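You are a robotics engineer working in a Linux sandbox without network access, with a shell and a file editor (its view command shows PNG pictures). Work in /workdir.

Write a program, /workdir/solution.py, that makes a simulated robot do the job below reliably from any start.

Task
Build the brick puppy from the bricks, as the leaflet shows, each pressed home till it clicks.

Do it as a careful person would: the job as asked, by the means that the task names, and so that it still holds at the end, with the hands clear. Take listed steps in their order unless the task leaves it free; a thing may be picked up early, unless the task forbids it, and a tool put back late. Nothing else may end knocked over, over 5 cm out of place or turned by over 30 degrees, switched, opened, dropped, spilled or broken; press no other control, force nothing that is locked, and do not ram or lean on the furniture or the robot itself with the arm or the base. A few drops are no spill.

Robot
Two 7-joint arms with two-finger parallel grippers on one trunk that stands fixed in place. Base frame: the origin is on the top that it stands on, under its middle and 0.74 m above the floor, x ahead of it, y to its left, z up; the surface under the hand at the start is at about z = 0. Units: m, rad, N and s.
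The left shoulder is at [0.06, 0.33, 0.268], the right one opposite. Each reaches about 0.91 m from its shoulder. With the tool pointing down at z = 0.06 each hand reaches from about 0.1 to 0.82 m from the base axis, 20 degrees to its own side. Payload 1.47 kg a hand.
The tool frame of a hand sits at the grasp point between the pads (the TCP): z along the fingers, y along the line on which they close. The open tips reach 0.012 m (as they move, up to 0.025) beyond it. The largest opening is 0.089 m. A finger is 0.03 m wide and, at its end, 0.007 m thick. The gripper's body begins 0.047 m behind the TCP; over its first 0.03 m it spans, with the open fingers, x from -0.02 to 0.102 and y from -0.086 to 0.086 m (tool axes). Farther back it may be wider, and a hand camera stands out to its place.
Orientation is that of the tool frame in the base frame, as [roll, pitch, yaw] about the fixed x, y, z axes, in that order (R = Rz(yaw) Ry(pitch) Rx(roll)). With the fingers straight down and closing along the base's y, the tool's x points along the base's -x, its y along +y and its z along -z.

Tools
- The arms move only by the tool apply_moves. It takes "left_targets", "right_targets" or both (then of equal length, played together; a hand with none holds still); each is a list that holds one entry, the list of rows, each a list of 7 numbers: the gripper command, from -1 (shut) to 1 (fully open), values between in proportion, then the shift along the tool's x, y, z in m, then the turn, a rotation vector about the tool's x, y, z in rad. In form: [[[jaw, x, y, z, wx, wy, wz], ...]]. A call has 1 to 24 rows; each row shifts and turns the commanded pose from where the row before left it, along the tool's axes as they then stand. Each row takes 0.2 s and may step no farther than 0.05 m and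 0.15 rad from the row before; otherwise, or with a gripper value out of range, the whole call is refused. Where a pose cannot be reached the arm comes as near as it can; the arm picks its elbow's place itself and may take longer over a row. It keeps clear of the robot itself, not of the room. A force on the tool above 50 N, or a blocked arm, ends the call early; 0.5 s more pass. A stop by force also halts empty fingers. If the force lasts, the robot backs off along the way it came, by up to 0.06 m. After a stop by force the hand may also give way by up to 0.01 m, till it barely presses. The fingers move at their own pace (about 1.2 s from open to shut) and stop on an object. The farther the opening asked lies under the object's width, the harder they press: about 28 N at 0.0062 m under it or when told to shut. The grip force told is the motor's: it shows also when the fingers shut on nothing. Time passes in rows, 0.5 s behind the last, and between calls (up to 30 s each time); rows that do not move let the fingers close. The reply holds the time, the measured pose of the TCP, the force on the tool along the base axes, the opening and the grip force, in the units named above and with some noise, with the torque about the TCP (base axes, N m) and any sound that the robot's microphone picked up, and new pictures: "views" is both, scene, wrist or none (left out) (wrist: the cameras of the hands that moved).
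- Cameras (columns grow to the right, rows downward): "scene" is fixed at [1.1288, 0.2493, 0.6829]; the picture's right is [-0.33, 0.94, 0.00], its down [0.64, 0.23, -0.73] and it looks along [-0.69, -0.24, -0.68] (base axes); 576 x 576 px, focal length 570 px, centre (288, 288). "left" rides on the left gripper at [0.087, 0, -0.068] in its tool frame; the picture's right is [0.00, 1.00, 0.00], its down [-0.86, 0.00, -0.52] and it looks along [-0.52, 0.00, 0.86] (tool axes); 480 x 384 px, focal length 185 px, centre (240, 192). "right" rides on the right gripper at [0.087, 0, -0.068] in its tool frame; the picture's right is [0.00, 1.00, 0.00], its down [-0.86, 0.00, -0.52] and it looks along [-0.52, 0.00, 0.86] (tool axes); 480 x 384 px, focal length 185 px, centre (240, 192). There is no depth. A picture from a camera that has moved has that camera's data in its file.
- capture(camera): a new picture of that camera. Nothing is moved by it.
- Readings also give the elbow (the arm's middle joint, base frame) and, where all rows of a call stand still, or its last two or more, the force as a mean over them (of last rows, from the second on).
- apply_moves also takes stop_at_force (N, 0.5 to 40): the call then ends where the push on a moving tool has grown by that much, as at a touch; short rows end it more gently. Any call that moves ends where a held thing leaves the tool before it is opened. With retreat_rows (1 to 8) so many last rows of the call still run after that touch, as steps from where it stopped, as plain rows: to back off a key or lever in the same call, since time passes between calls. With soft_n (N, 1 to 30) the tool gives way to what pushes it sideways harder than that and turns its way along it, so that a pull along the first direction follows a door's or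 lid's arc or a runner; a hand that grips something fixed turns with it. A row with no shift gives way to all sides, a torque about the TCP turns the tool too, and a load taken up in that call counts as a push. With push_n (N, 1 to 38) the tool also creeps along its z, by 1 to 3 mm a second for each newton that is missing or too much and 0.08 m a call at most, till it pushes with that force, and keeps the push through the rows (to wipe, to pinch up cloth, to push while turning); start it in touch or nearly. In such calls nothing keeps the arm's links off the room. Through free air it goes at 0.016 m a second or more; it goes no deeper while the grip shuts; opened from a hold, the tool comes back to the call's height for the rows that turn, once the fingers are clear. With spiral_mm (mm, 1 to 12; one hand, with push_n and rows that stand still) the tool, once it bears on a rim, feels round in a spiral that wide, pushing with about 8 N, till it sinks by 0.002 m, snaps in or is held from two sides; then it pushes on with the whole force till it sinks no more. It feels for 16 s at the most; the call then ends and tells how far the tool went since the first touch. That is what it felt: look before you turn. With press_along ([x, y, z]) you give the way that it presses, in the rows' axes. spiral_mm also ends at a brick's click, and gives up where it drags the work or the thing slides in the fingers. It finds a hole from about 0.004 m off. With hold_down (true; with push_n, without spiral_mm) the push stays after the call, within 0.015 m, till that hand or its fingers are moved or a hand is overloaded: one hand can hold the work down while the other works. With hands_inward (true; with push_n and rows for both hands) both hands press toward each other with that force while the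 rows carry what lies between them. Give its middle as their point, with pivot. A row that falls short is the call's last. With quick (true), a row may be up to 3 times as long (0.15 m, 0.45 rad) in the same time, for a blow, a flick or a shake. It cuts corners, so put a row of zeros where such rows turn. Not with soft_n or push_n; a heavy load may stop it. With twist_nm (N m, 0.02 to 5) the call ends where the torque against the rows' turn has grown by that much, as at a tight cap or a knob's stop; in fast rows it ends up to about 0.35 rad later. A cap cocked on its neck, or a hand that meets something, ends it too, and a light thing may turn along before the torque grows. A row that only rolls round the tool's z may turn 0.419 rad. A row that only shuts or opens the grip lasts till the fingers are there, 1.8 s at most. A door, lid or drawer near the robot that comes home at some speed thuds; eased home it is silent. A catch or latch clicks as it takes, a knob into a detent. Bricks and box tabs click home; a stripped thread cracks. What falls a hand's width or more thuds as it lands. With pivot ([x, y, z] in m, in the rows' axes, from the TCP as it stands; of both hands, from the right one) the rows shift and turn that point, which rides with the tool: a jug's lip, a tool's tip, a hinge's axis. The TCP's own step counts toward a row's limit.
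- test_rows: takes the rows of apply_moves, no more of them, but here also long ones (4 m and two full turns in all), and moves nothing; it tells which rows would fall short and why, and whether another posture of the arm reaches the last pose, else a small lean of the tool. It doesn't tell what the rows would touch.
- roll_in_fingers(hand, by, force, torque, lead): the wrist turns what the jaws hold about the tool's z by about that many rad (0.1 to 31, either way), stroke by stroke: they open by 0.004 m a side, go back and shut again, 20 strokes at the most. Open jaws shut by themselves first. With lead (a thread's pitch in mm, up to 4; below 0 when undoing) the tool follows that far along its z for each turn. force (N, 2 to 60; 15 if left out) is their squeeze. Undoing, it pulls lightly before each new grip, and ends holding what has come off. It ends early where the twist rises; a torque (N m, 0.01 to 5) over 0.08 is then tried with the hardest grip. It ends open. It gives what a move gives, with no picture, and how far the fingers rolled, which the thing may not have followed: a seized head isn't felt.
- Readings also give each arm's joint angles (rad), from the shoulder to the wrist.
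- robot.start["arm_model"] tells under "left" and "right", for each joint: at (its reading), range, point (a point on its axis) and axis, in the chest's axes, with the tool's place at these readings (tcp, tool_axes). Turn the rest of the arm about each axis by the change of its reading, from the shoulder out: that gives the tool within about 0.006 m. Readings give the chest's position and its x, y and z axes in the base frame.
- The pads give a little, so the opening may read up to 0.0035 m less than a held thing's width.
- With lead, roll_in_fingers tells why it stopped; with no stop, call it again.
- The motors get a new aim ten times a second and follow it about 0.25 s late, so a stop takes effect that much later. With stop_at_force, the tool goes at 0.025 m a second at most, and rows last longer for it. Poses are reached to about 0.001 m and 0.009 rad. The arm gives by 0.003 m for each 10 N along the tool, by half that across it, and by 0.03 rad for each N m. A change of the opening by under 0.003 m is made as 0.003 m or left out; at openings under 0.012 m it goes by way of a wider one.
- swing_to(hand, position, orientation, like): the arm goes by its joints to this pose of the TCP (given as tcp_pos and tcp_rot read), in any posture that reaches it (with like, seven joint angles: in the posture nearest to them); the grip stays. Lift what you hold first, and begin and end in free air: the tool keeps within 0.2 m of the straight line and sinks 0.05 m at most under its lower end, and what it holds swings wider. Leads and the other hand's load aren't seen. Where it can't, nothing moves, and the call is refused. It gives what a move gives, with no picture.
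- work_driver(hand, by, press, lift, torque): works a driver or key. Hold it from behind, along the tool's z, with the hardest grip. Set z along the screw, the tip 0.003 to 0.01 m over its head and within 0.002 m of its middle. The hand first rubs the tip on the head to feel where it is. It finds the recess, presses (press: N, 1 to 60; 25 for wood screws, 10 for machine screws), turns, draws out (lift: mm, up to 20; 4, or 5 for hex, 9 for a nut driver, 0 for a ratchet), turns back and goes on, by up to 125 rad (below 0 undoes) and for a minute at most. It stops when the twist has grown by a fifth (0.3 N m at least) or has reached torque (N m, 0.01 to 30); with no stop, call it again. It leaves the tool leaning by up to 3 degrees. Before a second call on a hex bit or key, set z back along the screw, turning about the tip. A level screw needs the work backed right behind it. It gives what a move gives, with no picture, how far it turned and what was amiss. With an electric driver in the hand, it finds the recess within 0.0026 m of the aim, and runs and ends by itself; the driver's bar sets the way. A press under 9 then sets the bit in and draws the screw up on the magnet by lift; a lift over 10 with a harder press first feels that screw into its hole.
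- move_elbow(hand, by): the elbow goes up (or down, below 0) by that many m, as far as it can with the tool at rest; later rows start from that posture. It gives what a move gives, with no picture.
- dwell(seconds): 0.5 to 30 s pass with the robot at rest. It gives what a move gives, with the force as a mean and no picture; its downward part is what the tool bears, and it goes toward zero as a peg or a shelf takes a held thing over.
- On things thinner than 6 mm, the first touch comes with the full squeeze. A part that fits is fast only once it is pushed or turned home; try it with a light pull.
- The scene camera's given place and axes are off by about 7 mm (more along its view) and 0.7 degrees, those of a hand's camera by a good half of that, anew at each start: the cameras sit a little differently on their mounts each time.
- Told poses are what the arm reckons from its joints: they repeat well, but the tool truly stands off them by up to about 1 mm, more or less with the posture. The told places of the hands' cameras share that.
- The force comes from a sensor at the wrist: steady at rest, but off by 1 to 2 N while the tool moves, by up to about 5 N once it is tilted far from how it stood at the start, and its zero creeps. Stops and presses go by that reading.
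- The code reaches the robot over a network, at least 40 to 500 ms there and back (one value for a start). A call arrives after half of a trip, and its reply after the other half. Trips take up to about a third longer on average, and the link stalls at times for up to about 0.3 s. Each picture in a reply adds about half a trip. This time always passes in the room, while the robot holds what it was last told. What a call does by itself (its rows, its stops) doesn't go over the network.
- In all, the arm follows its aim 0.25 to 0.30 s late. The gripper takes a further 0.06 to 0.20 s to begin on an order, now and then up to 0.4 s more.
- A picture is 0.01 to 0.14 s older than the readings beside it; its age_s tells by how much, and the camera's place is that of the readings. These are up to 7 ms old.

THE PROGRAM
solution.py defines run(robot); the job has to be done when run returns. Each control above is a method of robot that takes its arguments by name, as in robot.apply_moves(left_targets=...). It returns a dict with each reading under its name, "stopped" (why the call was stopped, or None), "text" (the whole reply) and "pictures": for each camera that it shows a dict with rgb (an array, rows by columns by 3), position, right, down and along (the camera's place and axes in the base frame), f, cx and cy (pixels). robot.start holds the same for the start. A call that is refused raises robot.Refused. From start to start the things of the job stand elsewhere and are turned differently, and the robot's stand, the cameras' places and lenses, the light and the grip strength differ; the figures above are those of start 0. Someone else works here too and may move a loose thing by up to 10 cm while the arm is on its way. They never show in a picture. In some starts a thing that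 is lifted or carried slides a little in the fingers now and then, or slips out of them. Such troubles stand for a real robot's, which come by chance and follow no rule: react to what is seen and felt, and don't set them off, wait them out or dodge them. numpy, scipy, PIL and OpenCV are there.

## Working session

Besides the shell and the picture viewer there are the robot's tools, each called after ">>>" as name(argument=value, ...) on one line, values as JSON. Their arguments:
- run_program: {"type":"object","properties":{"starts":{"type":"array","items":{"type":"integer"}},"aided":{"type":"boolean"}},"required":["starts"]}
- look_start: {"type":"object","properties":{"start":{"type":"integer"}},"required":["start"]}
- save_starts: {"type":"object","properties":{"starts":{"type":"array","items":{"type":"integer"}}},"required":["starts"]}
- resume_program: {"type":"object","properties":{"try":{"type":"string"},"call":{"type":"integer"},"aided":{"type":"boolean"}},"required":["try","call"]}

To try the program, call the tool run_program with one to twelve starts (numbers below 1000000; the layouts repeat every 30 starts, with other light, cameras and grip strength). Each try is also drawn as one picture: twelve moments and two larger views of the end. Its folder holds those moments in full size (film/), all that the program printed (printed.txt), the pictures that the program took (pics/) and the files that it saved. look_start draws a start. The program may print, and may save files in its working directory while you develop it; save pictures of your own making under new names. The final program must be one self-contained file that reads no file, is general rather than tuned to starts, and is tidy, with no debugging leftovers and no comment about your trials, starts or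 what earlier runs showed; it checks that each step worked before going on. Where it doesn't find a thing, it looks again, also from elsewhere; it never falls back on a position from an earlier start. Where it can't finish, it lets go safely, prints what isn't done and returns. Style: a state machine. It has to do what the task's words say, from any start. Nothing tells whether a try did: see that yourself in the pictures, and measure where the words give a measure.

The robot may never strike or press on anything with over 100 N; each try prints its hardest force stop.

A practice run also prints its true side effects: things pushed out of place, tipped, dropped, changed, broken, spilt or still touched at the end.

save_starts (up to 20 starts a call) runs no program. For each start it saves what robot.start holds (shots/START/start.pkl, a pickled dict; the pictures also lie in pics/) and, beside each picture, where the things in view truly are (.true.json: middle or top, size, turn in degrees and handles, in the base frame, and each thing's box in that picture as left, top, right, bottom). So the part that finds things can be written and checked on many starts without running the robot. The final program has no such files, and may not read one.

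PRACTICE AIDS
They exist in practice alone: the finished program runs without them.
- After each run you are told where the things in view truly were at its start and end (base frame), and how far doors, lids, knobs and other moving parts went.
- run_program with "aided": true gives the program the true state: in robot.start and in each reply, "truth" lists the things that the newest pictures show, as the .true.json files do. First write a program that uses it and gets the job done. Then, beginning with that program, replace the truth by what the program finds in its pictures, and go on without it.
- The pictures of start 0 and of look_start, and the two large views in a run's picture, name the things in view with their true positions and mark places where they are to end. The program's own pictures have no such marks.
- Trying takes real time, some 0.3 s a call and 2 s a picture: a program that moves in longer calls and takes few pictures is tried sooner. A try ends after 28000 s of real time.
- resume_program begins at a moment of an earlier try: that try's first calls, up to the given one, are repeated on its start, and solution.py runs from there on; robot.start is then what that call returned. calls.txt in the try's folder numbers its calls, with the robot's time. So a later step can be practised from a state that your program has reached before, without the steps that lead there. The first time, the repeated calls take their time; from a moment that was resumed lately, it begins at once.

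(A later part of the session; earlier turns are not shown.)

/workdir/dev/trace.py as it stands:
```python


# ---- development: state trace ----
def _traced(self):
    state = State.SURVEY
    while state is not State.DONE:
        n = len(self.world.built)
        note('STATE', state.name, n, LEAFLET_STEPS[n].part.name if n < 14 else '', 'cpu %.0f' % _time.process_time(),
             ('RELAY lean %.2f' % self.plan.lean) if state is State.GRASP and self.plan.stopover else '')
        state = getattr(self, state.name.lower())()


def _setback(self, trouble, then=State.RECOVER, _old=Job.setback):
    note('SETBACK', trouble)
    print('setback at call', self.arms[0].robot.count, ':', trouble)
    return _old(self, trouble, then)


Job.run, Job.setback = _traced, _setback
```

```bash
cd /workdir && ls -la . src dev runs && wc -l src/* && cat dev/build.sh
```

```text
.:
total 116
drwxr-xr-x 10 agent agent  4096 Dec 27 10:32 .
drwxr-xr-x 22 root  root   4096 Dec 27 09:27 ..
drwxr-xr-x  2 agent agent  4096 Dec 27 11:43 __pycache__
drwxr-xr-x  2 agent agent  4096 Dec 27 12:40 dev
drwxr-xr-x  2 agent agent  4096 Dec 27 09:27 pics
drwxr-xr-x 20 agent agent  4096 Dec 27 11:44 runs
drwxr-xr-x 42 agent agent  4096 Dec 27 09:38 shots
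-rw-r--r--  1 agent agent 73910 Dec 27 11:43 solution.py
drwxr-xr-x  2 agent agent  4096 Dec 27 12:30 src
drwxr-xr-x  3 agent agent  4096 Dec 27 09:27 start0
drwxr-xr-x  2 agent agent  4096 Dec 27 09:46 v

dev:
total 5868
drwxr-xr-x  2 agent agent    4096 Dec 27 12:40 .
drwxr-xr-x 10 agent agent    4096 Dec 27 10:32 ..
-rwxr-xr-x  1 agent agent     302 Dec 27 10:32 build.sh
-rw-r--r--  1 agent agent    1987 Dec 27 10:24 colours.py
-rw-r--r--  1 agent agent 5792401 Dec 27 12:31 cols.pkl
-rw-r--r--  1 agent agent    1906 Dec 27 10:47 data.py
-rw-r--r--  1 agent agent    1019 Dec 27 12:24 draw.py
-rw-r--r--  1 agent agent    1050 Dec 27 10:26 exp_cam.py
-rw-r--r--  1 agent agent    1037 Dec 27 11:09 exp_press.py
-rw-r--r--  1 agent agent    1054 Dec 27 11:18 exp_probe.py
-rw-r--r--  1 agent agent     471 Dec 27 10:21 exp_survey.py
-rw-r--r--  1 agent agent    1355 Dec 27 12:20 frames.py
-rw-r--r--  1 agent agent    1097 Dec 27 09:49 hard.py
-rw-r--r--  1 agent agent    1356 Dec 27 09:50 kin0.py
-rw-r--r--  1 agent agent    2669 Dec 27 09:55 lib0.py
-rw-r--r--  1 agent agent    5640 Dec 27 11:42 mock.py
-rw-r--r--  1 agent agent     631 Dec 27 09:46 mont.py
-rwxr-xr-x  1 agent agent     422 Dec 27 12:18 nv.sh
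-rw-r--r--  1 agent agent    1375 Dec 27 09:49 ortho.py
-rw-r--r--  1 agent agent     979 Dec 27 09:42 rect.py
-rw-r--r--  1 agent agent    4397 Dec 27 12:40 replay.py
-rw-r--r--  1 agent agent   51466 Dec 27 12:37 rows.pkl
-rw-r--r--  1 agent agent    2151 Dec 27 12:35 t_cal.py
-rw-r--r--  1 agent agent    1275 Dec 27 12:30 t_col.py
-rw-r--r--  1 agent agent    4315 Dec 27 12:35 t_find.py
-rw-r--r--  1 agent agent    1760 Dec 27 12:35 t_held.py
-rw-r--r--  1 agent agent    1305 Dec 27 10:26 t_mount.py
-rw-r--r--  1 agent agent    1412 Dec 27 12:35 t_plate.py
-rw-r--r--  1 agent agent    2158 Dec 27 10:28 t_room.py
-rw-r--r--  1 agent agent    1829 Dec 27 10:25 t_view.py
-rw-r--r--  1 agent agent   11222 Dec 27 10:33 tables.pkl
-rw-r--r--  1 agent agent    1089 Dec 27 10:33 tables.py
-rw-r--r--  1 agent agent     675 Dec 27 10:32 trace.py
-rw-r--r--  1 agent agent    1865 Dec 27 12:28 trims.pkl
-rw-r--r--  1 agent agent    3214 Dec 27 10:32 truthworld.py
-rw-r--r--  1 agent agent    2198 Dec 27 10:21 wrap.py

runs:
total 80
drwxr-xr-x 20 agent agent 4096 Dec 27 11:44 .
drwxr-xr-x 10 agent agent 4096 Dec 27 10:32 ..
drwxr-xr-x  4 agent agent 4096 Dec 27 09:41 003_start8
drwxr-xr-x  4 agent agent 4096 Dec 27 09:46 004_start8
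drwxr-xr-x  4 agent agent 4096 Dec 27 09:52 005_start8
drwxr-xr-x  4 agent agent 4096 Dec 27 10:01 006_start8
drwxr-xr-x  3 agent agent 4096 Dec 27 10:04 007_start8
drwxr-xr-x  3 agent agent 4096 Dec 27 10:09 008_start8
drwxr-xr-x  4 agent agent 4096 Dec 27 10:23 009_start30
drwxr-xr-x  4 agent agent 4096 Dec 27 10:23 009_start31
drwxr-xr-x  4 agent agent 4096 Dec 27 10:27 010_start31
drwxr-xr-x  4 agent agent 4096 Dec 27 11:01 011_start32
drwxr-xr-x  4 agent agent 4096 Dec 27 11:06 011_start33
drwxr-xr-x  3 agent agent 4096 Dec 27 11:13 012_start32
drwxr-xr-x  4 agent agent 4096 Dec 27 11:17 013_start32
drwxr-xr-x  4 agent agent 4096 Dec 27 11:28 014_start32
drwxr-xr-x  4 agent agent 4096 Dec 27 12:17 015_start32
drwxr-xr-x  4 agent agent 4096 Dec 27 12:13 015_start33
drwxr-xr-x  4 agent agent 4096 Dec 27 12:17 015_start34
drwxr-xr-x  4 agent agent 4096 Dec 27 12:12 015_start51

src:
total 112
drwxr-xr-x  2 agent agent  4096 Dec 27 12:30 .
drwxr-xr-x 10 agent agent  4096 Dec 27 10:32 ..
-rw-r--r--  1 agent agent  7172 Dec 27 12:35 a_model.py
-rw-r--r--  1 agent agent 19839 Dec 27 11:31 b_motion.py
-rw-r--r--  1 agent agent 10166 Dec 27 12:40 c_room.py
-rw-r--r--  1 agent agent 15412 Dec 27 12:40 d_fit.py
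-rw-r--r--  1 agent agent 14433 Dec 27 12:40 e_world.py
-rw-r--r--  1 agent agent 14849 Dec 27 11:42 f_plan.py
-rw-r--r--  1 agent agent 14385 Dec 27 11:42 g_job.py
  192 src/a_model.py
  407 src/b_motion.py
  209 src/c_room.py
  304 src/d_fit.py
  260 src/e_world.py
  277 src/f_plan.py
  312 src/g_job.py
 1961 total
#!/bin/bash
# build.sh final | dev | truth
cd /workdir
case $1 in
 final) cat src/*.py > solution.py;;
 dev) cat src/*.py dev/trace.py dev/wrap.py > solution.py;;
 truth) cat src/*.py dev/truthworld.py dev/trace.py dev/wrap.py > solution.py;;
esac
python -m py_compile solution.py && wc -l solution.py
```

```bash
cd /workdir && cat src/a_model.py src/b_motion.py
```

```text
"""Builds the brick puppy of the leaflet on its base plate.

The job is a state machine (class Job, at the end). It rests on a model of the parts, a motion
planner for the two arms, and camera code that fits the part models to the pictures.
Poses are 4 x 4 matrices in the base frame; units are m, rad and N.
"""
from copy import copy
from dataclasses import dataclass, field, replace
from enum import Enum, auto
from functools import cache
from itertools import combinations

import cv2
import numpy as np
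from scipy.sparse.csgraph import dijkstra
from scipy.spatial import ConvexHull
from scipy.spatial.distance import cdist
from scipy.spatial.transform import Rotation

# ----------------------------------------------------------------------------------------------
# Geometry
# ----------------------------------------------------------------------------------------------

X, Y, Z = np.eye(3)
QUARTER = np.pi / 2


def rot(axis, angle):
    """Rotation matrices about the x (0), y (1) or z (2) axis, for one angle or an array."""
    angle = np.asarray(angle, float)
    i, j = (axis + 1) % 3, (axis + 2) % 3
    m = np.zeros(angle.shape + (3, 3))
    m[..., axis, axis] = 1
    m[..., i, i] = m[..., j, j] = np.cos(angle)
    m[..., j, i] = np.sin(angle)
    m[..., i, j] = -np.sin(angle)
    return m


def pose(position=(0, 0, 0), rotation=np.eye(3)):
    m = np.eye(4)
    m[:3, :3], m[:3, 3] = rotation, position
    return m


def flat(x, y, yaw, z=0.0):
    return pose((x, y, z), rot(2, yaw))


def twist(six):
    """The pose made of a shift and a rotation vector."""
    return pose(six[:3], Rotation.from_rotvec(six[3:]).as_matrix())


def shifted(frame, by):
    return pose(by) @ frame


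def inverse(frame):
    return pose(-frame[:3, :3].T @ frame[:3, 3], frame[:3, :3].T)


def apply(frame, points):
    return np.asarray(points) @ frame[:3, :3].T + frame[:3, 3]


def yaw_of(frame):
    return np.arctan2(frame[1, 0], frame[0, 0])


def wrap(angle, period=2 * np.pi):
    return (angle + period / 2) % period - period / 2


def turn_between(a, b):
    """The rotation vector from pose a to pose b, in the axes of a."""
    return Rotation.from_matrix(a[:3, :3].T @ b[:3, :3]).as_rotvec()


def apart(a, b):
    """The distance between two poses, seen from above."""
    return np.linalg.norm(a[:2, 3] - b[:2, 3])


def tilt_of(frame):
    return np.arccos(np.clip(frame[2, 2], -1, 1))


def norm(vectors):
    return np.linalg.norm(vectors, axis=-1)


# ----------------------------------------------------------------------------------------------
# The parts and the leaflet's steps
# ----------------------------------------------------------------------------------------------

PITCH = 0.016
PLAY = 0.0003
BRICK_HEIGHT = 0.0192
PLATE_HEIGHT = 0.0064
STUD_HEIGHT = 0.0042
STUD_RADIUS = 0.0047
RIM_RADIUS = 0.0038
SLOPE_LIP = 0.0064


class Part:
    """A kind of part. Its origin is the middle of its underside; a slope falls toward +x."""

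    def __init__(self, name, colour, columns, rows, height, top='studs'):
        self.name, self.colour, self.height, self.top = name, colour, height, top
        a, b = (columns * PITCH - PLAY) / 2, (rows * PITCH - PLAY) / 2
        self.half = np.array([a, b])
        if top == 'slope':
            profile = [(-a, 0), (a, 0), (a, SLOPE_LIP), (0, height), (-a, height)]
        else:
            profile = [(-a, 0), (a, 0), (a, height), (-a, height)]
        n = len(profile)
        self.corners = np.array([(x, y, z) for y in (-b, b) for x, z in profile])
        self.faces = [list(range(n)), list(range(2 * n - 1, n - 1, -1))]
        self.faces += [[i, i + n, (i + 1) % n + n, (i + 1) % n] for i in range(n)]
        normals = np.array([np.cross(*np.diff(self.corners[f[:3]], axis=0)) for f in self.faces])
        self.normals = normals / norm(normals)[:, None]
        self.offsets = np.sum(self.normals * self.corners[[f[0] for f in self.faces]], axis=1)
        studded = {'studs': columns, 'slope': 1, 'smooth': 0}[top]
        self.studs = np.array([((i - (columns - 1) / 2) * PITCH, (j - (rows - 1) / 2) * PITCH,
                                height) for i in range(studded) for j in range(rows)]).reshape(-1, 3)
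        self.full_height = height + (STUD_HEIGHT if studded else 0)
        stud_tops = self.studs[:, None] + STUD_HEIGHT * Z + rot(2, np.arange(8) * np.pi / 4) @ X * STUD_RADIUS
        points = np.vstack([self.corners, stud_tops.reshape(-1, 3)])
        self.hull = points[ConvexHull(points).vertices]
        self.middle = np.array([0, 0, height / 2])
        self.shape = columns, rows, height, top
        self.period = 2 * np.pi if top == 'slope' else QUARTER if columns == rows else np.pi

    def alike(self, frame):
        """The poses in which the part looks just as it does in this one."""
        return [frame @ flat(0, 0, a) for a in np.arange(0, 2 * np.pi - 0.1, self.period)]

    def box(self, frame):
        """An upright box round the part: its pose and half sizes."""
        points = apply(frame, self.hull)
        level = frame[:3, np.argmin(abs(frame[2, :3]))]
        axes = flat(0, 0, np.arctan2(level[1], level[0]))
        local = points @ axes[:3, :3]
        return axes @ pose((local.max(0) + local.min(0)) / 2), np.ptp(local, axis=0) / 2


BASE = Part('base plate', 'green', 12, 6, PLATE_HEIGHT)
WHITE = Part('white 2x2 brick', 'white', 2, 2, BRICK_HEIGHT)
ORANGE = Part('orange 2x2 brick', 'orange', 2, 2, BRICK_HEIGHT)
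BROWN2 = Part('brown 2x2 brick', 'brown', 2, 2, BRICK_HEIGHT)
BROWN3 = Part('brown 2x3 brick', 'brown', 3, 2, BRICK_HEIGHT)
BROWN4 = Part('brown 2x4 brick', 'brown', 4, 2, BRICK_HEIGHT)
BLACK4 = Part('black 2x4 brick', 'black', 4, 2, BRICK_HEIGHT)
TAIL = Part('white slope', 'white', 2, 2, BRICK_HEIGHT, 'slope')
SNOUT = Part('beige slope', 'beige', 2, 2, BRICK_HEIGHT, 'slope')
COLLAR = Part('red 2x2 plate', 'red', 2, 2, PLATE_HEIGHT)
TILE = Part('brown tile', 'brown', 2, 2, PLATE_HEIGHT, 'smooth')
PARTS = (WHITE, ORANGE, BROWN2, BROWN3, BROWN4, BLACK4, TAIL, SNOUT, COLLAR, TILE)


@dataclass(eq=False)
class Step:
    """One part of a leaflet step. All parts sit on the plate's long middle line."""
    number: int
    part: Part
    column: float           # its middle, in studs from the plate's tail end
    level: int              # its underside, in plate heights over the table
    yaw: float = 0.0
    grip_shift: float = 0.0  # along the part, to keep the fingers off a wider neighbour

    @property
    def place(self):
        return flat((self.column - 6) * PITCH, 0, self.yaw, self.level * PLATE_HEIGHT)


LEAFLET_STEPS = (
    Step(2, WHITE, 3, 1), Step(2, WHITE, 7, 1), Step(2, ORANGE, 10, 1),
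    Step(3, BROWN3, 3.5, 4), Step(3, BROWN3, 6.5, 4),
    Step(4, WHITE, 5, 7),
    Step(5, BROWN2, 3, 7), Step(5, BROWN2, 7, 7),
    Step(6, TAIL, 3, 10), Step(6, COLLAR, 7, 10),
    Step(7, BROWN4, 7, 11),
    Step(8, BLACK4, 6, 14, yaw=QUARTER), Step(8, SNOUT, 8, 14, grip_shift=0.003),
    Step(9, TILE, 6, 17),
)

# The leaflet leans back on a stand. Its origin is the middle of its lower edge; +y is behind it.
LEAFLET_HALF_WIDTH = 0.21
LEAFLET_TOP = np.array([0.135, 0.265])
LEAFLET_DEPTH = 0.193


# ----------------------------------------------------------------------------------------------
# The arms: kinematics, shape and moves
# ----------------------------------------------------------------------------------------------

SHOULDER = np.array([0.06, -0.33, 0.268])
UPPER_ARM = np.array([0.0525, 0, 0.293])
FOREARM = np.array([-0.0775, 0, 0.3425])
WRIST = np.array([-0.076, 0, 0.247])
FLANGE_TO_TOOL = np.diag([-1.0, -1.0, 1.0])
POINTING_DOWN = np.diag([-1.0, 1.0, -1.0])
WIDEST = 0.0888
FINGER_HALF_WIDTH = 0.015
JOINT_WEIGHTS = np.array([1, 1.5, 0.7, 1.2, 0.4, 0.4, 0.15])
WRIST_SWIVELS = np.array([0, .06, -.06, .15, -.15, .3, -.3, .5, -.5, .8, -.8, 1.2, -1.2])

# Balls (x, y, z, radius) that cover links 1 to 6 of the right arm, each in its link's frame.
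LINK_BALLS = [np.array(balls) for balls in (
    [(0, -.052, 0, .052)],
    [(0, -.045, .07, .052), (0, -.015, .13, .052), (0, 0, .19, .048)],
    [(.02, 0, .245, .055), (.0525, .045, .293, .052), (.0525, -.045, .293, .052)],
    [(-.05, 0, .07, .065), (-.0775, 0, .14, .048), (-.0775, 0, .21, .048)],
    [(0, .035, -.06, .045), (0, -.035, -.06, .045), (0, .04, 0, .045), (0, -.04, 0, .045)],
    [(-.076, 0, -.005, .05), (-.076, 0, .055, .043)])]
INNER_BALLS = sum(map(len, LINK_BALLS[:2]))
ARM_BALLS = sum(map(len, LINK_BALLS[:4]))
HAND_BALLS = np.array([
    (0, .024, -.073, .03), (0, -.024, -.073, .03), (0, .015, -.11, .037), (0, -.015, -.11, .037),
    (0, 0, -.15, .044), (-.04, 0, -.103, .028), (.092, 0, -.083, .021), (.06, 0, -.105, .013)])


def tip_reach(opening):
    """How far the finger tips stand beyond the TCP."""
    return np.interp(opening, [0, .016, .032, .045, .06, .075, WIDEST],
                     [.0246, .0252, .0247, .0234, .0211, .0172, .0121])


def tool_balls(opening):
    """Balls that cover the gripper, in the tool frame."""
    tip, inner = tip_reach(opening), opening / 2
    finger = [(x, inner + y, tip - back, r) for x in (-.01, 0, .01)
              for y, back, r in ((.0035, .005, .005), (.006, .018, .007), (.007, .034, .008))]
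    finger += [(0, inner + .014, tip - .053, .018), (0, .75 * inner + .04, 1.5 * tip - .088, .013)]
    finger = np.array(finger)
    return np.vstack([HAND_BALLS, finger, finger * [1, -1, 1, 1]])


def tool_rotation(heading, lean=0.0):
    """Fingers down, the camera facing the heading; a positive lean lifts the camera's side."""
    return rot(2, heading) @ POINTING_DOWN @ rot(1, lean)


def turned(rotations, vectors):
    return np.einsum('...ij,...j->...i', rotations, vectors)


class Chain:
    """The kinematics of one arm. The left arm is the mirror image of the right."""

    def __init__(self, hand, limits):
        self.mirror = np.array([1.0, -1.0 if hand == 'left' else 1.0, 1.0])
        self.shoulder = SHOULDER * self.mirror
        self.limits = np.array(limits)

    def _links(self, q):
        axes, links = np.eye(3), []
        origin = np.broadcast_to(SHOULDER, q.shape[:-1] + (3,))
        for joint in range(6):
            if joint in (3, 4):
                origin = origin + axes @ (UPPER_ARM if joint == 3 else FOREARM)
            axes = axes @ rot(1 if joint % 2 else 2, q[..., joint])
            links.append((axes, origin))
        return links, (axes @ rot(2, q[..., 6]) @ FLANGE_TO_TOOL, origin + axes @ WRIST)

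    def tool(self, q):
        axes, origin = self._links(np.asarray(q))[1]
        return pose(origin * self.mirror, axes * np.outer(self.mirror, self.mirror))

    def balls(self, q, carried):
        """Middles (postures, balls, 3) and radii of the arm's balls and those on its tool."""
        links, tool = self._links(q)
        groups = LINK_BALLS + [carried * [*self.mirror, 1]]
        middles = [origin[:, None] + balls[:, :3] @ axes.transpose(0, 2, 1)
                   for (axes, origin), balls in zip(links + [tool], groups)]
        return np.concatenate(middles, axis=1) * self.mirror, np.vstack(groups)[:, 3]

    def postures(self, frames):
        """Joint angles (poses, choices, 7) that reach the poses, and how awkward each is."""
        frames = np.asarray(frames)
        flange = frames[:, :3, :3] * np.outer(self.mirror, self.mirror) @ FLANGE_TO_TOOL
        reach = frames[:, :3, 3] * self.mirror - SHOULDER
        to_flange = reach - WRIST[2] * flange[:, :, 2]
        level, in_plane = (np.arctan2(np.sum(across * flange[:, :, 0], 1), np.sum(across * flange[:, :, 1], 1))
                           for across in (np.cross(Z, to_flange), np.cross(to_flange, flange[:, :, 2])))
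        q7 = np.column_stack([level[:, None] + WRIST_SWIVELS, in_plane[:, None] + WRIST_SWIVELS[:3]])
        wrist_side, shoulder_side = np.repeat([[1, 1, -1, -1], [1, -1, 1, -1]], q7.shape[1], axis=1)
        q7 = np.tile(q7, 4)
        axes6 = flange[:, None] @ rot(2, -q7)
        to_wrist = reach[:, None] - axes6 @ WRIST
        upper, fore = norm(UPPER_ARM), norm(FOREARM)
        bend = (norm(to_wrist) ** 2 - upper ** 2 - fore ** 2) / (2 * upper * fore)
        straight = np.arctan2(UPPER_ARM[0], UPPER_ARM[2]) - np.arctan2(FOREARM[0], FOREARM[2])
        q4 = straight + np.arccos(bend.clip(-1, 1))
        in4 = rot(1, -q4) @ UPPER_ARM + FOREARM
        in6 = turned(axes6.swapaxes(-1, -2), to_wrist)
        fold = in4[..., 2] / np.hypot(in6[..., 0], in6[..., 2])
        q6 = wrist_side * np.arccos(fold.clip(-1, 1)) - np.arctan2(in6[..., 0], in6[..., 2])
        in5 = turned(rot(1, q6), in6)
        q5 = np.arctan2(0, in4[..., 0]) - np.arctan2(in5[..., 1], in5[..., 0])
        axes3 = axes6 @ rot(1, -q6) @ rot(2, -q5) @ rot(1, -q4)
        q1 = np.arctan2(shoulder_side * axes3[..., 1, 2], shoulder_side * axes3[..., 0, 2])
        q2 = shoulder_side * np.arccos(axes3[..., 2, 2].clip(-1, 1))
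        q3 = np.arctan2(shoulder_side * axes3[..., 2, 1], -shoulder_side * axes3[..., 2, 0])
        q = np.stack([q1, q2, q3, q4, wrap(q5), wrap(q6), wrap(q7)], axis=-1)
        room = np.minimum(q - self.limits[:, 0], self.limits[:, 1] - q)
        cost = (0.6 * abs(q3) + 0.3 * abs(q[..., 4]) + 3 * (0.25 - room).clip(0).sum(-1)
                + 2 * (straight + 0.6 - q4).clip(0))
        usable = (bend < 0.994) & (abs(fold) < 1 + 1e-9) & (room.min(-1) > 0.04) & (abs(q3) < 1.5)
        return q, np.where(usable, cost, np.inf)


class Arm:
    """One arm: its latest readings and its moves."""

    def __init__(self, robot, hand):
        self.robot, self.hand = robot, hand
        self.chain = Chain(hand, robot.start['arm_model'][hand]['range'])
        self.jaw, self.clicks = 1.0, 0
        self._read(robot.start)

    def _read(self, reply):
        def reading(name):
            return np.array(reply[f'{self.hand}_{name}'], float)
        self.tool = pose(reading('tcp_pos'), Rotation.from_euler('xyz', reading('tcp_rot')).as_matrix())
        self.joints, self.force = reading('joint angles'), reading('ft_force')
        self.opening = float(reading('grip_width'))
        self.stopped = reply['stopped']
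        self.clicks += sum(line.count('click') for line in reply['text'].splitlines() if 'heard' in line)

    def _play(self, steps, views='none', **options):
        rows = [[self.jaw, *map(float, step)] for step in steps]
        reply = self.robot.apply_moves(**{f'{self.hand}_targets': [rows]}, views=views, **options)
        self._read(reply)
        return reply

    def _at(self, goal):
        return not self.stopped and norm(self.tool[:3, 3] - goal[:3, 3]) < 0.008

    def picture(self):
        """Comes to rest and takes a picture with the hand's camera."""
        pictures = self._play(np.zeros((1, 6)), 'wrist').get('pictures') or {}
        return pictures.get(self.hand) or self.robot.capture(camera=self.hand)['pictures'][self.hand]

    def slide(self, goal, stride=0.02, touch=None):
        """Goes straight to the pose; with touch, stops at that force. Tells if it got there."""
        shift, turn = goal[:3, 3] - self.tool[:3, 3], turn_between(self.tool, goal)
        if norm(turn) < 0.009:
            turn = np.zeros(3)
        count = int(np.clip(np.ceil(max(norm(shift) / stride, norm(turn) / 0.1)), 1, 24))
        turns = Rotation.from_rotvec(np.outer(np.arange(count) / count, turn)).as_matrix()
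        self._play([np.r_[axes.T @ shift, turn] / count for axes in self.tool[:3, :3] @ turns],
                   **({'stop_at_force': touch} if touch else {}))
        return self._at(goal)

    def shift(self, by, stride=0.02):
        return self.slide(shifted(self.tool, by), stride)

    def rise(self, by):
        return self.shift(by * Z)

    def settle(self, goal, within):
        """Goes to the pose and trims till the readings agree with it."""
        for attempt in range(5):
            shift, turn = goal[:3, 3] - self.tool[:3, 3], turn_between(self.tool, goal)
            if np.all(abs(shift) < within) and norm(turn) < 0.014:
                break
            gain = 0.7 if attempt else 1.0
            self.slide(shifted(self.tool @ twist(np.r_[0, 0, 0, gain * turn]), gain * shift), 0.01)

    def feel_down(self, depth):
        """Sinks slowly by up to this depth. Tells if it touched something."""
        self.slide(shifted(self.tool, -depth * Z), 0.001, touch=3)
        return bool(self.stopped)

    def swing(self, joints):
        """Goes to the posture by the joints, in short legs. Tells if it got there."""
        legs = int(norm((joints - self.joints) * JOINT_WEIGHTS) / 1.1) + 1
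        for posture in np.linspace(self.joints, joints, legs + 1)[1:]:
            goal = self.chain.tool(posture)
            try:
                self._read(self.robot.swing_to(
                    hand=self.hand, position=goal[:3, 3].tolist(), like=posture.tolist(),
                    orientation=Rotation.from_matrix(goal[:3, :3]).as_euler('xyz').tolist()))
            except self.robot.Refused:
                return False
            if not self._at(goal):
                return False
        return True

    def raise_elbow(self):
        try:
            self._read(self.robot.move_elbow(hand=self.hand, by=0.05))
        except self.robot.Refused:
            pass

    def set_jaws(self, opening):
        jaw = float(np.clip(2 * opening / WIDEST - 1, -1, 1))
        if abs(jaw - self.jaw) > 0.02:
            self.jaw = jaw
            self._play(np.zeros((2, 6)))

    def press(self, force):
        """Presses down till a click or this force, and eases off. Gives how far the tool sank.

        The arm gives outward under a load, so the aim is drawn in, lest the plate be dragged.
        """
        start, rest, aim = self.tool[:3, 3], self.force, np.zeros(3)
        outward = (start - self.chain.shoulder) * [1, 1, 0]
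        self.clicks = 0
        for _ in range(14):
            load = self.force - rest
            if self.clicks or load[2] > force:
                break
            down = np.clip(0.0005 * (force - load[2]), 0.001, 0.003)
            step = -down * (Z + 0.3 * outward / norm(outward)) + 0.0003 * load * [1, 1, 0]
            self.shift(step, 0.0012)
            aim += step
        self.shift(self.tool[:3, 3] - start - aim, 0.002)
        return start[2] - self.tool[2, 3]

    def balls(self, postures=None):
        """Balls (x, y, z, radius) that cover the arm as it stands, or in these postures."""
        postures = self.joints[None] if postures is None else postures
        middles, radii = self.chain.balls(postures, tool_balls(self.opening))
        return np.column_stack([middles.reshape(-1, 3), np.tile(radii, len(postures))])


# ----------------------------------------------------------------------------------------------
# Planning round the things in the room
# ----------------------------------------------------------------------------------------------

# The robot's fixed parts: boxes (pose, half sizes) and rods (end, end, radius).
POLE_BRACKET = (pose((-0.018, 0, 0.075)), np.array([0.083, 0.028, 0.015]))
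POLE_RODS = [((0, 0, -0.02), (0, 0, 0.02), 0.05), ((0, 0, 0.08), (-0.2, 0, 0.85), 0.025)]
COLUMN_RADIUS = 0.05
FLANGE_RADIUS = 0.064
TRAVEL_GAP = 0.02
# The robot refuses to come nearer than this to its columns, its other arm and that arm's shoulder.
COLUMN_GAP, ARM_GAP, SHOULDER_GAP = 0.018, 0.09, 0.14


def box_gap(points, frame, half):
    beyond = abs((points - frame[:3, 3]) @ frame[:3, :3]) - half
    return norm(beyond.clip(0)) + beyond.max(-1).clip(max=0)


def rod_gap(points, start, end, radius):
    along = np.subtract(end, start)
    share = ((points - start) @ along / (along @ along)).clip(0, 1)
    return norm(points - start - share[..., None] * along) - radius


def ball_gap(points, balls):
    return (cdist(points.reshape(-1, 3), balls[:, :3]) - balls[:, 3]).min(-1).reshape(points.shape[:-1])


def leaflet_gap(points, frame):
    x, y, z = np.moveaxis(apply(inverse(frame), points), -1, 0)
    back, up = LEAFLET_TOP / norm(LEAFLET_TOP)
    across = np.max([z * back - y * up, z - LEAFLET_TOP[1], y - LEAFLET_DEPTH], axis=0)
    beyond = np.stack([abs(x) - LEAFLET_HALF_WIDTH, across], axis=-1)
    return norm(beyond.clip(0)) + beyond.max(-1).clip(max=0)


def column_rods(shoulder):
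    foot = shoulder * [1, 1, 0]
    return [(foot, shoulder, COLUMN_RADIUS), (foot - 0.01 * Z, foot, FLANGE_RADIUS),
            (foot + (-0.04, 0, 0.04), foot + (-0.085, 0, 0.04), 0.025)]


def part_balls(part, grip):
    """Balls that cover a held part, in the tool frame."""
    xs = np.linspace(-1, 1, round(part.half[0] / 0.008)) * (part.half[0] - 0.008)
    middles = [(x, y, part.height / 2) for x in xs for y in (-0.008, 0.008)]
    return np.column_stack([apply(grip, middles), np.full(len(middles), 0.012)])


@dataclass(eq=False)
class Reach:
    """A tool pose for an arm, with the pose that it is approached from and the posture there."""
    arm: Arm
    goal: np.ndarray
    hover: np.ndarray
    joints: np.ndarray
    cost: float


class Space:
    """The room as one arm meets it.

    tool: the balls on its tool; boxes: things that its hand keeps off; floor: the height that its
    fingers and their load keep over; others: balls that stand for the other arm.
    """

    def __init__(self, arm, room, tool, boxes=(), floor=-np.inf, others=None):
        self.arm, self.chain, self.room, self.tool = arm, arm.chain, room, tool
        self.boxes, self.floor, self.others = [*boxes, *room.clutter, POLE_BRACKET], floor, others
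        self.far_shoulder = arm.chain.shoulder * [1, -1, 1]

    def gaps(self, q):
        """The least gap to anything, for each posture."""
        middles, radii = self.chain.balls(q, self.tool)
        gap = middles[..., 2] - np.where(radii > 0.0125, max(self.floor, 0), self.floor)
        for normal, offset in self.room.walls:
            gap = np.minimum(gap, offset - middles[..., :2] @ normal)
        if self.room.leaflet is not None:
            gap = np.minimum(gap, leaflet_gap(middles, self.room.leaflet) - 0.006)
        for rod in POLE_RODS:
            gap = np.minimum(gap, rod_gap(middles, *rod))
        gap = np.minimum(gap, norm(middles - self.far_shoulder) - SHOULDER_GAP)
        if self.others is not None:
            gap = np.minimum(gap, ball_gap(middles, self.others) - ARM_GAP)
        outer = middles[:, ARM_BALLS:]
        near = [rod_gap(outer, *rod) - COLUMN_GAP
                for rod in column_rods(self.chain.shoulder) + column_rods(self.far_shoulder)]
        near += [box_gap(outer, *box) for box in self.boxes]
        near += [norm(outer - middles[:, i, None]) - radii[i] + 0.01 for i in range(INNER_BALLS)]
        gap[:, ARM_BALLS:] = np.minimum(gap[:, ARM_BALLS:], np.min(near, axis=0))
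        return (gap - radii).min(-1)

    def reaches(self, goals, height, least=0.003):
        """For each goal the best way to reach it from so high over it, or None."""
        hovers = [shifted(goal, height * Z) for goal in goals]
        (at_goal, goal_cost), (at_hover, hover_cost) = map(self.chain.postures, (goals, hovers))
        change = abs(at_goal[:, :, None] - at_hover[:, None]).max(-1)
        pairing = np.where(change < 0.7, hover_cost[:, None] + 2 * change, np.inf)
        at_hover = np.take_along_axis(at_hover, pairing.argmin(-1)[..., None], axis=1)
        cost = (goal_cost + pairing.min(-1)) / 2
        found = [None] * len(goals)
        ranked = np.argsort(cost, axis=1)
        for choices in (ranked[:, :1], ranked[:, 1:7]):
            pairs = [(i, j) for i, row in enumerate(choices) for j in row if np.isfinite(cost[i, j])
                     and (found[i] is None or found[i].cost > cost[i, j] + 0.3)]
            if not pairs:
                continue
            low, high = at_goal[tuple(zip(*pairs))], at_hover[tuple(zip(*pairs))]
            gaps = self.gaps(np.vstack([low, (2 * low + high) / 3, (low + 2 * high) / 3, high]))
            for (i, j), gap in zip(pairs, gaps.reshape(4, -1).T):
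                total = cost[i, j] + 80 * max(0.0, least + 0.012 - gap.min())
                if gap.min() > least and gap[3] > 0.008 and (found[i] is None or total < found[i].cost):
                    found[i] = Reach(self.arm, goals[i], hovers[i], at_hover[i, j], total)
        return found

    def _waypoints(self, start, goal, rng):
        """Postures to pass through: the two ends lifted or moved aside, and random ones between."""
        points = []
        for end in (start, goal):
            shifts = np.vstack([np.outer((0.04, 0.09, 0.16, 0.26), Z),
                                rng.uniform((-0.15, -0.15, 0), (0.15, 0.15, 0.15), (20, 3))])
            q, cost = self.chain.postures([shifted(self.chain.tool(end), shift) for shift in shifts])
            cost = 0.3 * cost + abs(q - end).sum(-1)
            points += [choices[c.argmin()] for choices, c in zip(q, cost) if np.isfinite(c.min())]
        between = start + rng.uniform(-0.1, 1.1, (90, 1)) * (goal - start)
        between[:, 6] = start[6] + rng.uniform(-0.1, 1.1, 90) * (goal[6] - start[6])
        noise = rng.normal(size=(90, 7)) * [1, 0.7, 0.5, 0.9, 0, 0.3, 1] * rng.uniform(0.1, 0.6, (90, 1))
        noise[:, 5] -= noise[:, 1] + noise[:, 3]
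        limits = self.chain.limits
        return np.vstack(points + [(between + noise).clip(limits[:, 0] + 0.1, limits[:, 1] - 0.1)])

    def route(self, start, goal):
        """Postures that lead from start to goal in straight moves of the joints, or None."""
        ends = self.gaps(np.array([start, goal]))

        def margin(q):
            away = norm((q[:, None] - [start, goal]) * JOINT_WEIGHTS)
            eased = ends - 0.003 + 0.02 * (away - 0.1).clip(0)
            return np.minimum(eased.min(-1), max(min(TRAVEL_GAP, ends.max()), 0.008))

        def passable(a, b):
            q = np.linspace(a, b, int(norm((b - a) * JOINT_WEIGHTS) / 0.025) + 3)
            return all(np.all(self.gaps(part) >= margin(part)) for part in (q[2::5], q))

        if passable(start, goal):
            return [goal]
        rng = np.random.default_rng(0)
        nodes = np.array([start, goal])
        for _ in range(2):
            more = self._waypoints(start, goal, rng)
            nodes = np.vstack([nodes, more[self.gaps(more) > margin(more)]])
            lengths = norm((nodes[:, None] - nodes) * JOINT_WEIGHTS) + 0.15
            checked = set()
            for _ in range(250):
                before = dijkstra(lengths, indices=0, return_predecessors=True)[1]
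                path = [1]
                while path[0] > 0:
                    path.insert(0, before[path[0]])
                if path[0] < 0:
                    break
                for i, j in zip(path, path[1:]):
                    if (i, j) not in checked and not passable(nodes[i], nodes[j]):
                        lengths[i, j] = lengths[j, i] = np.inf
                        break
                    checked.add((i, j))
                else:
                    return list(nodes[path[1:]])
        return None
```

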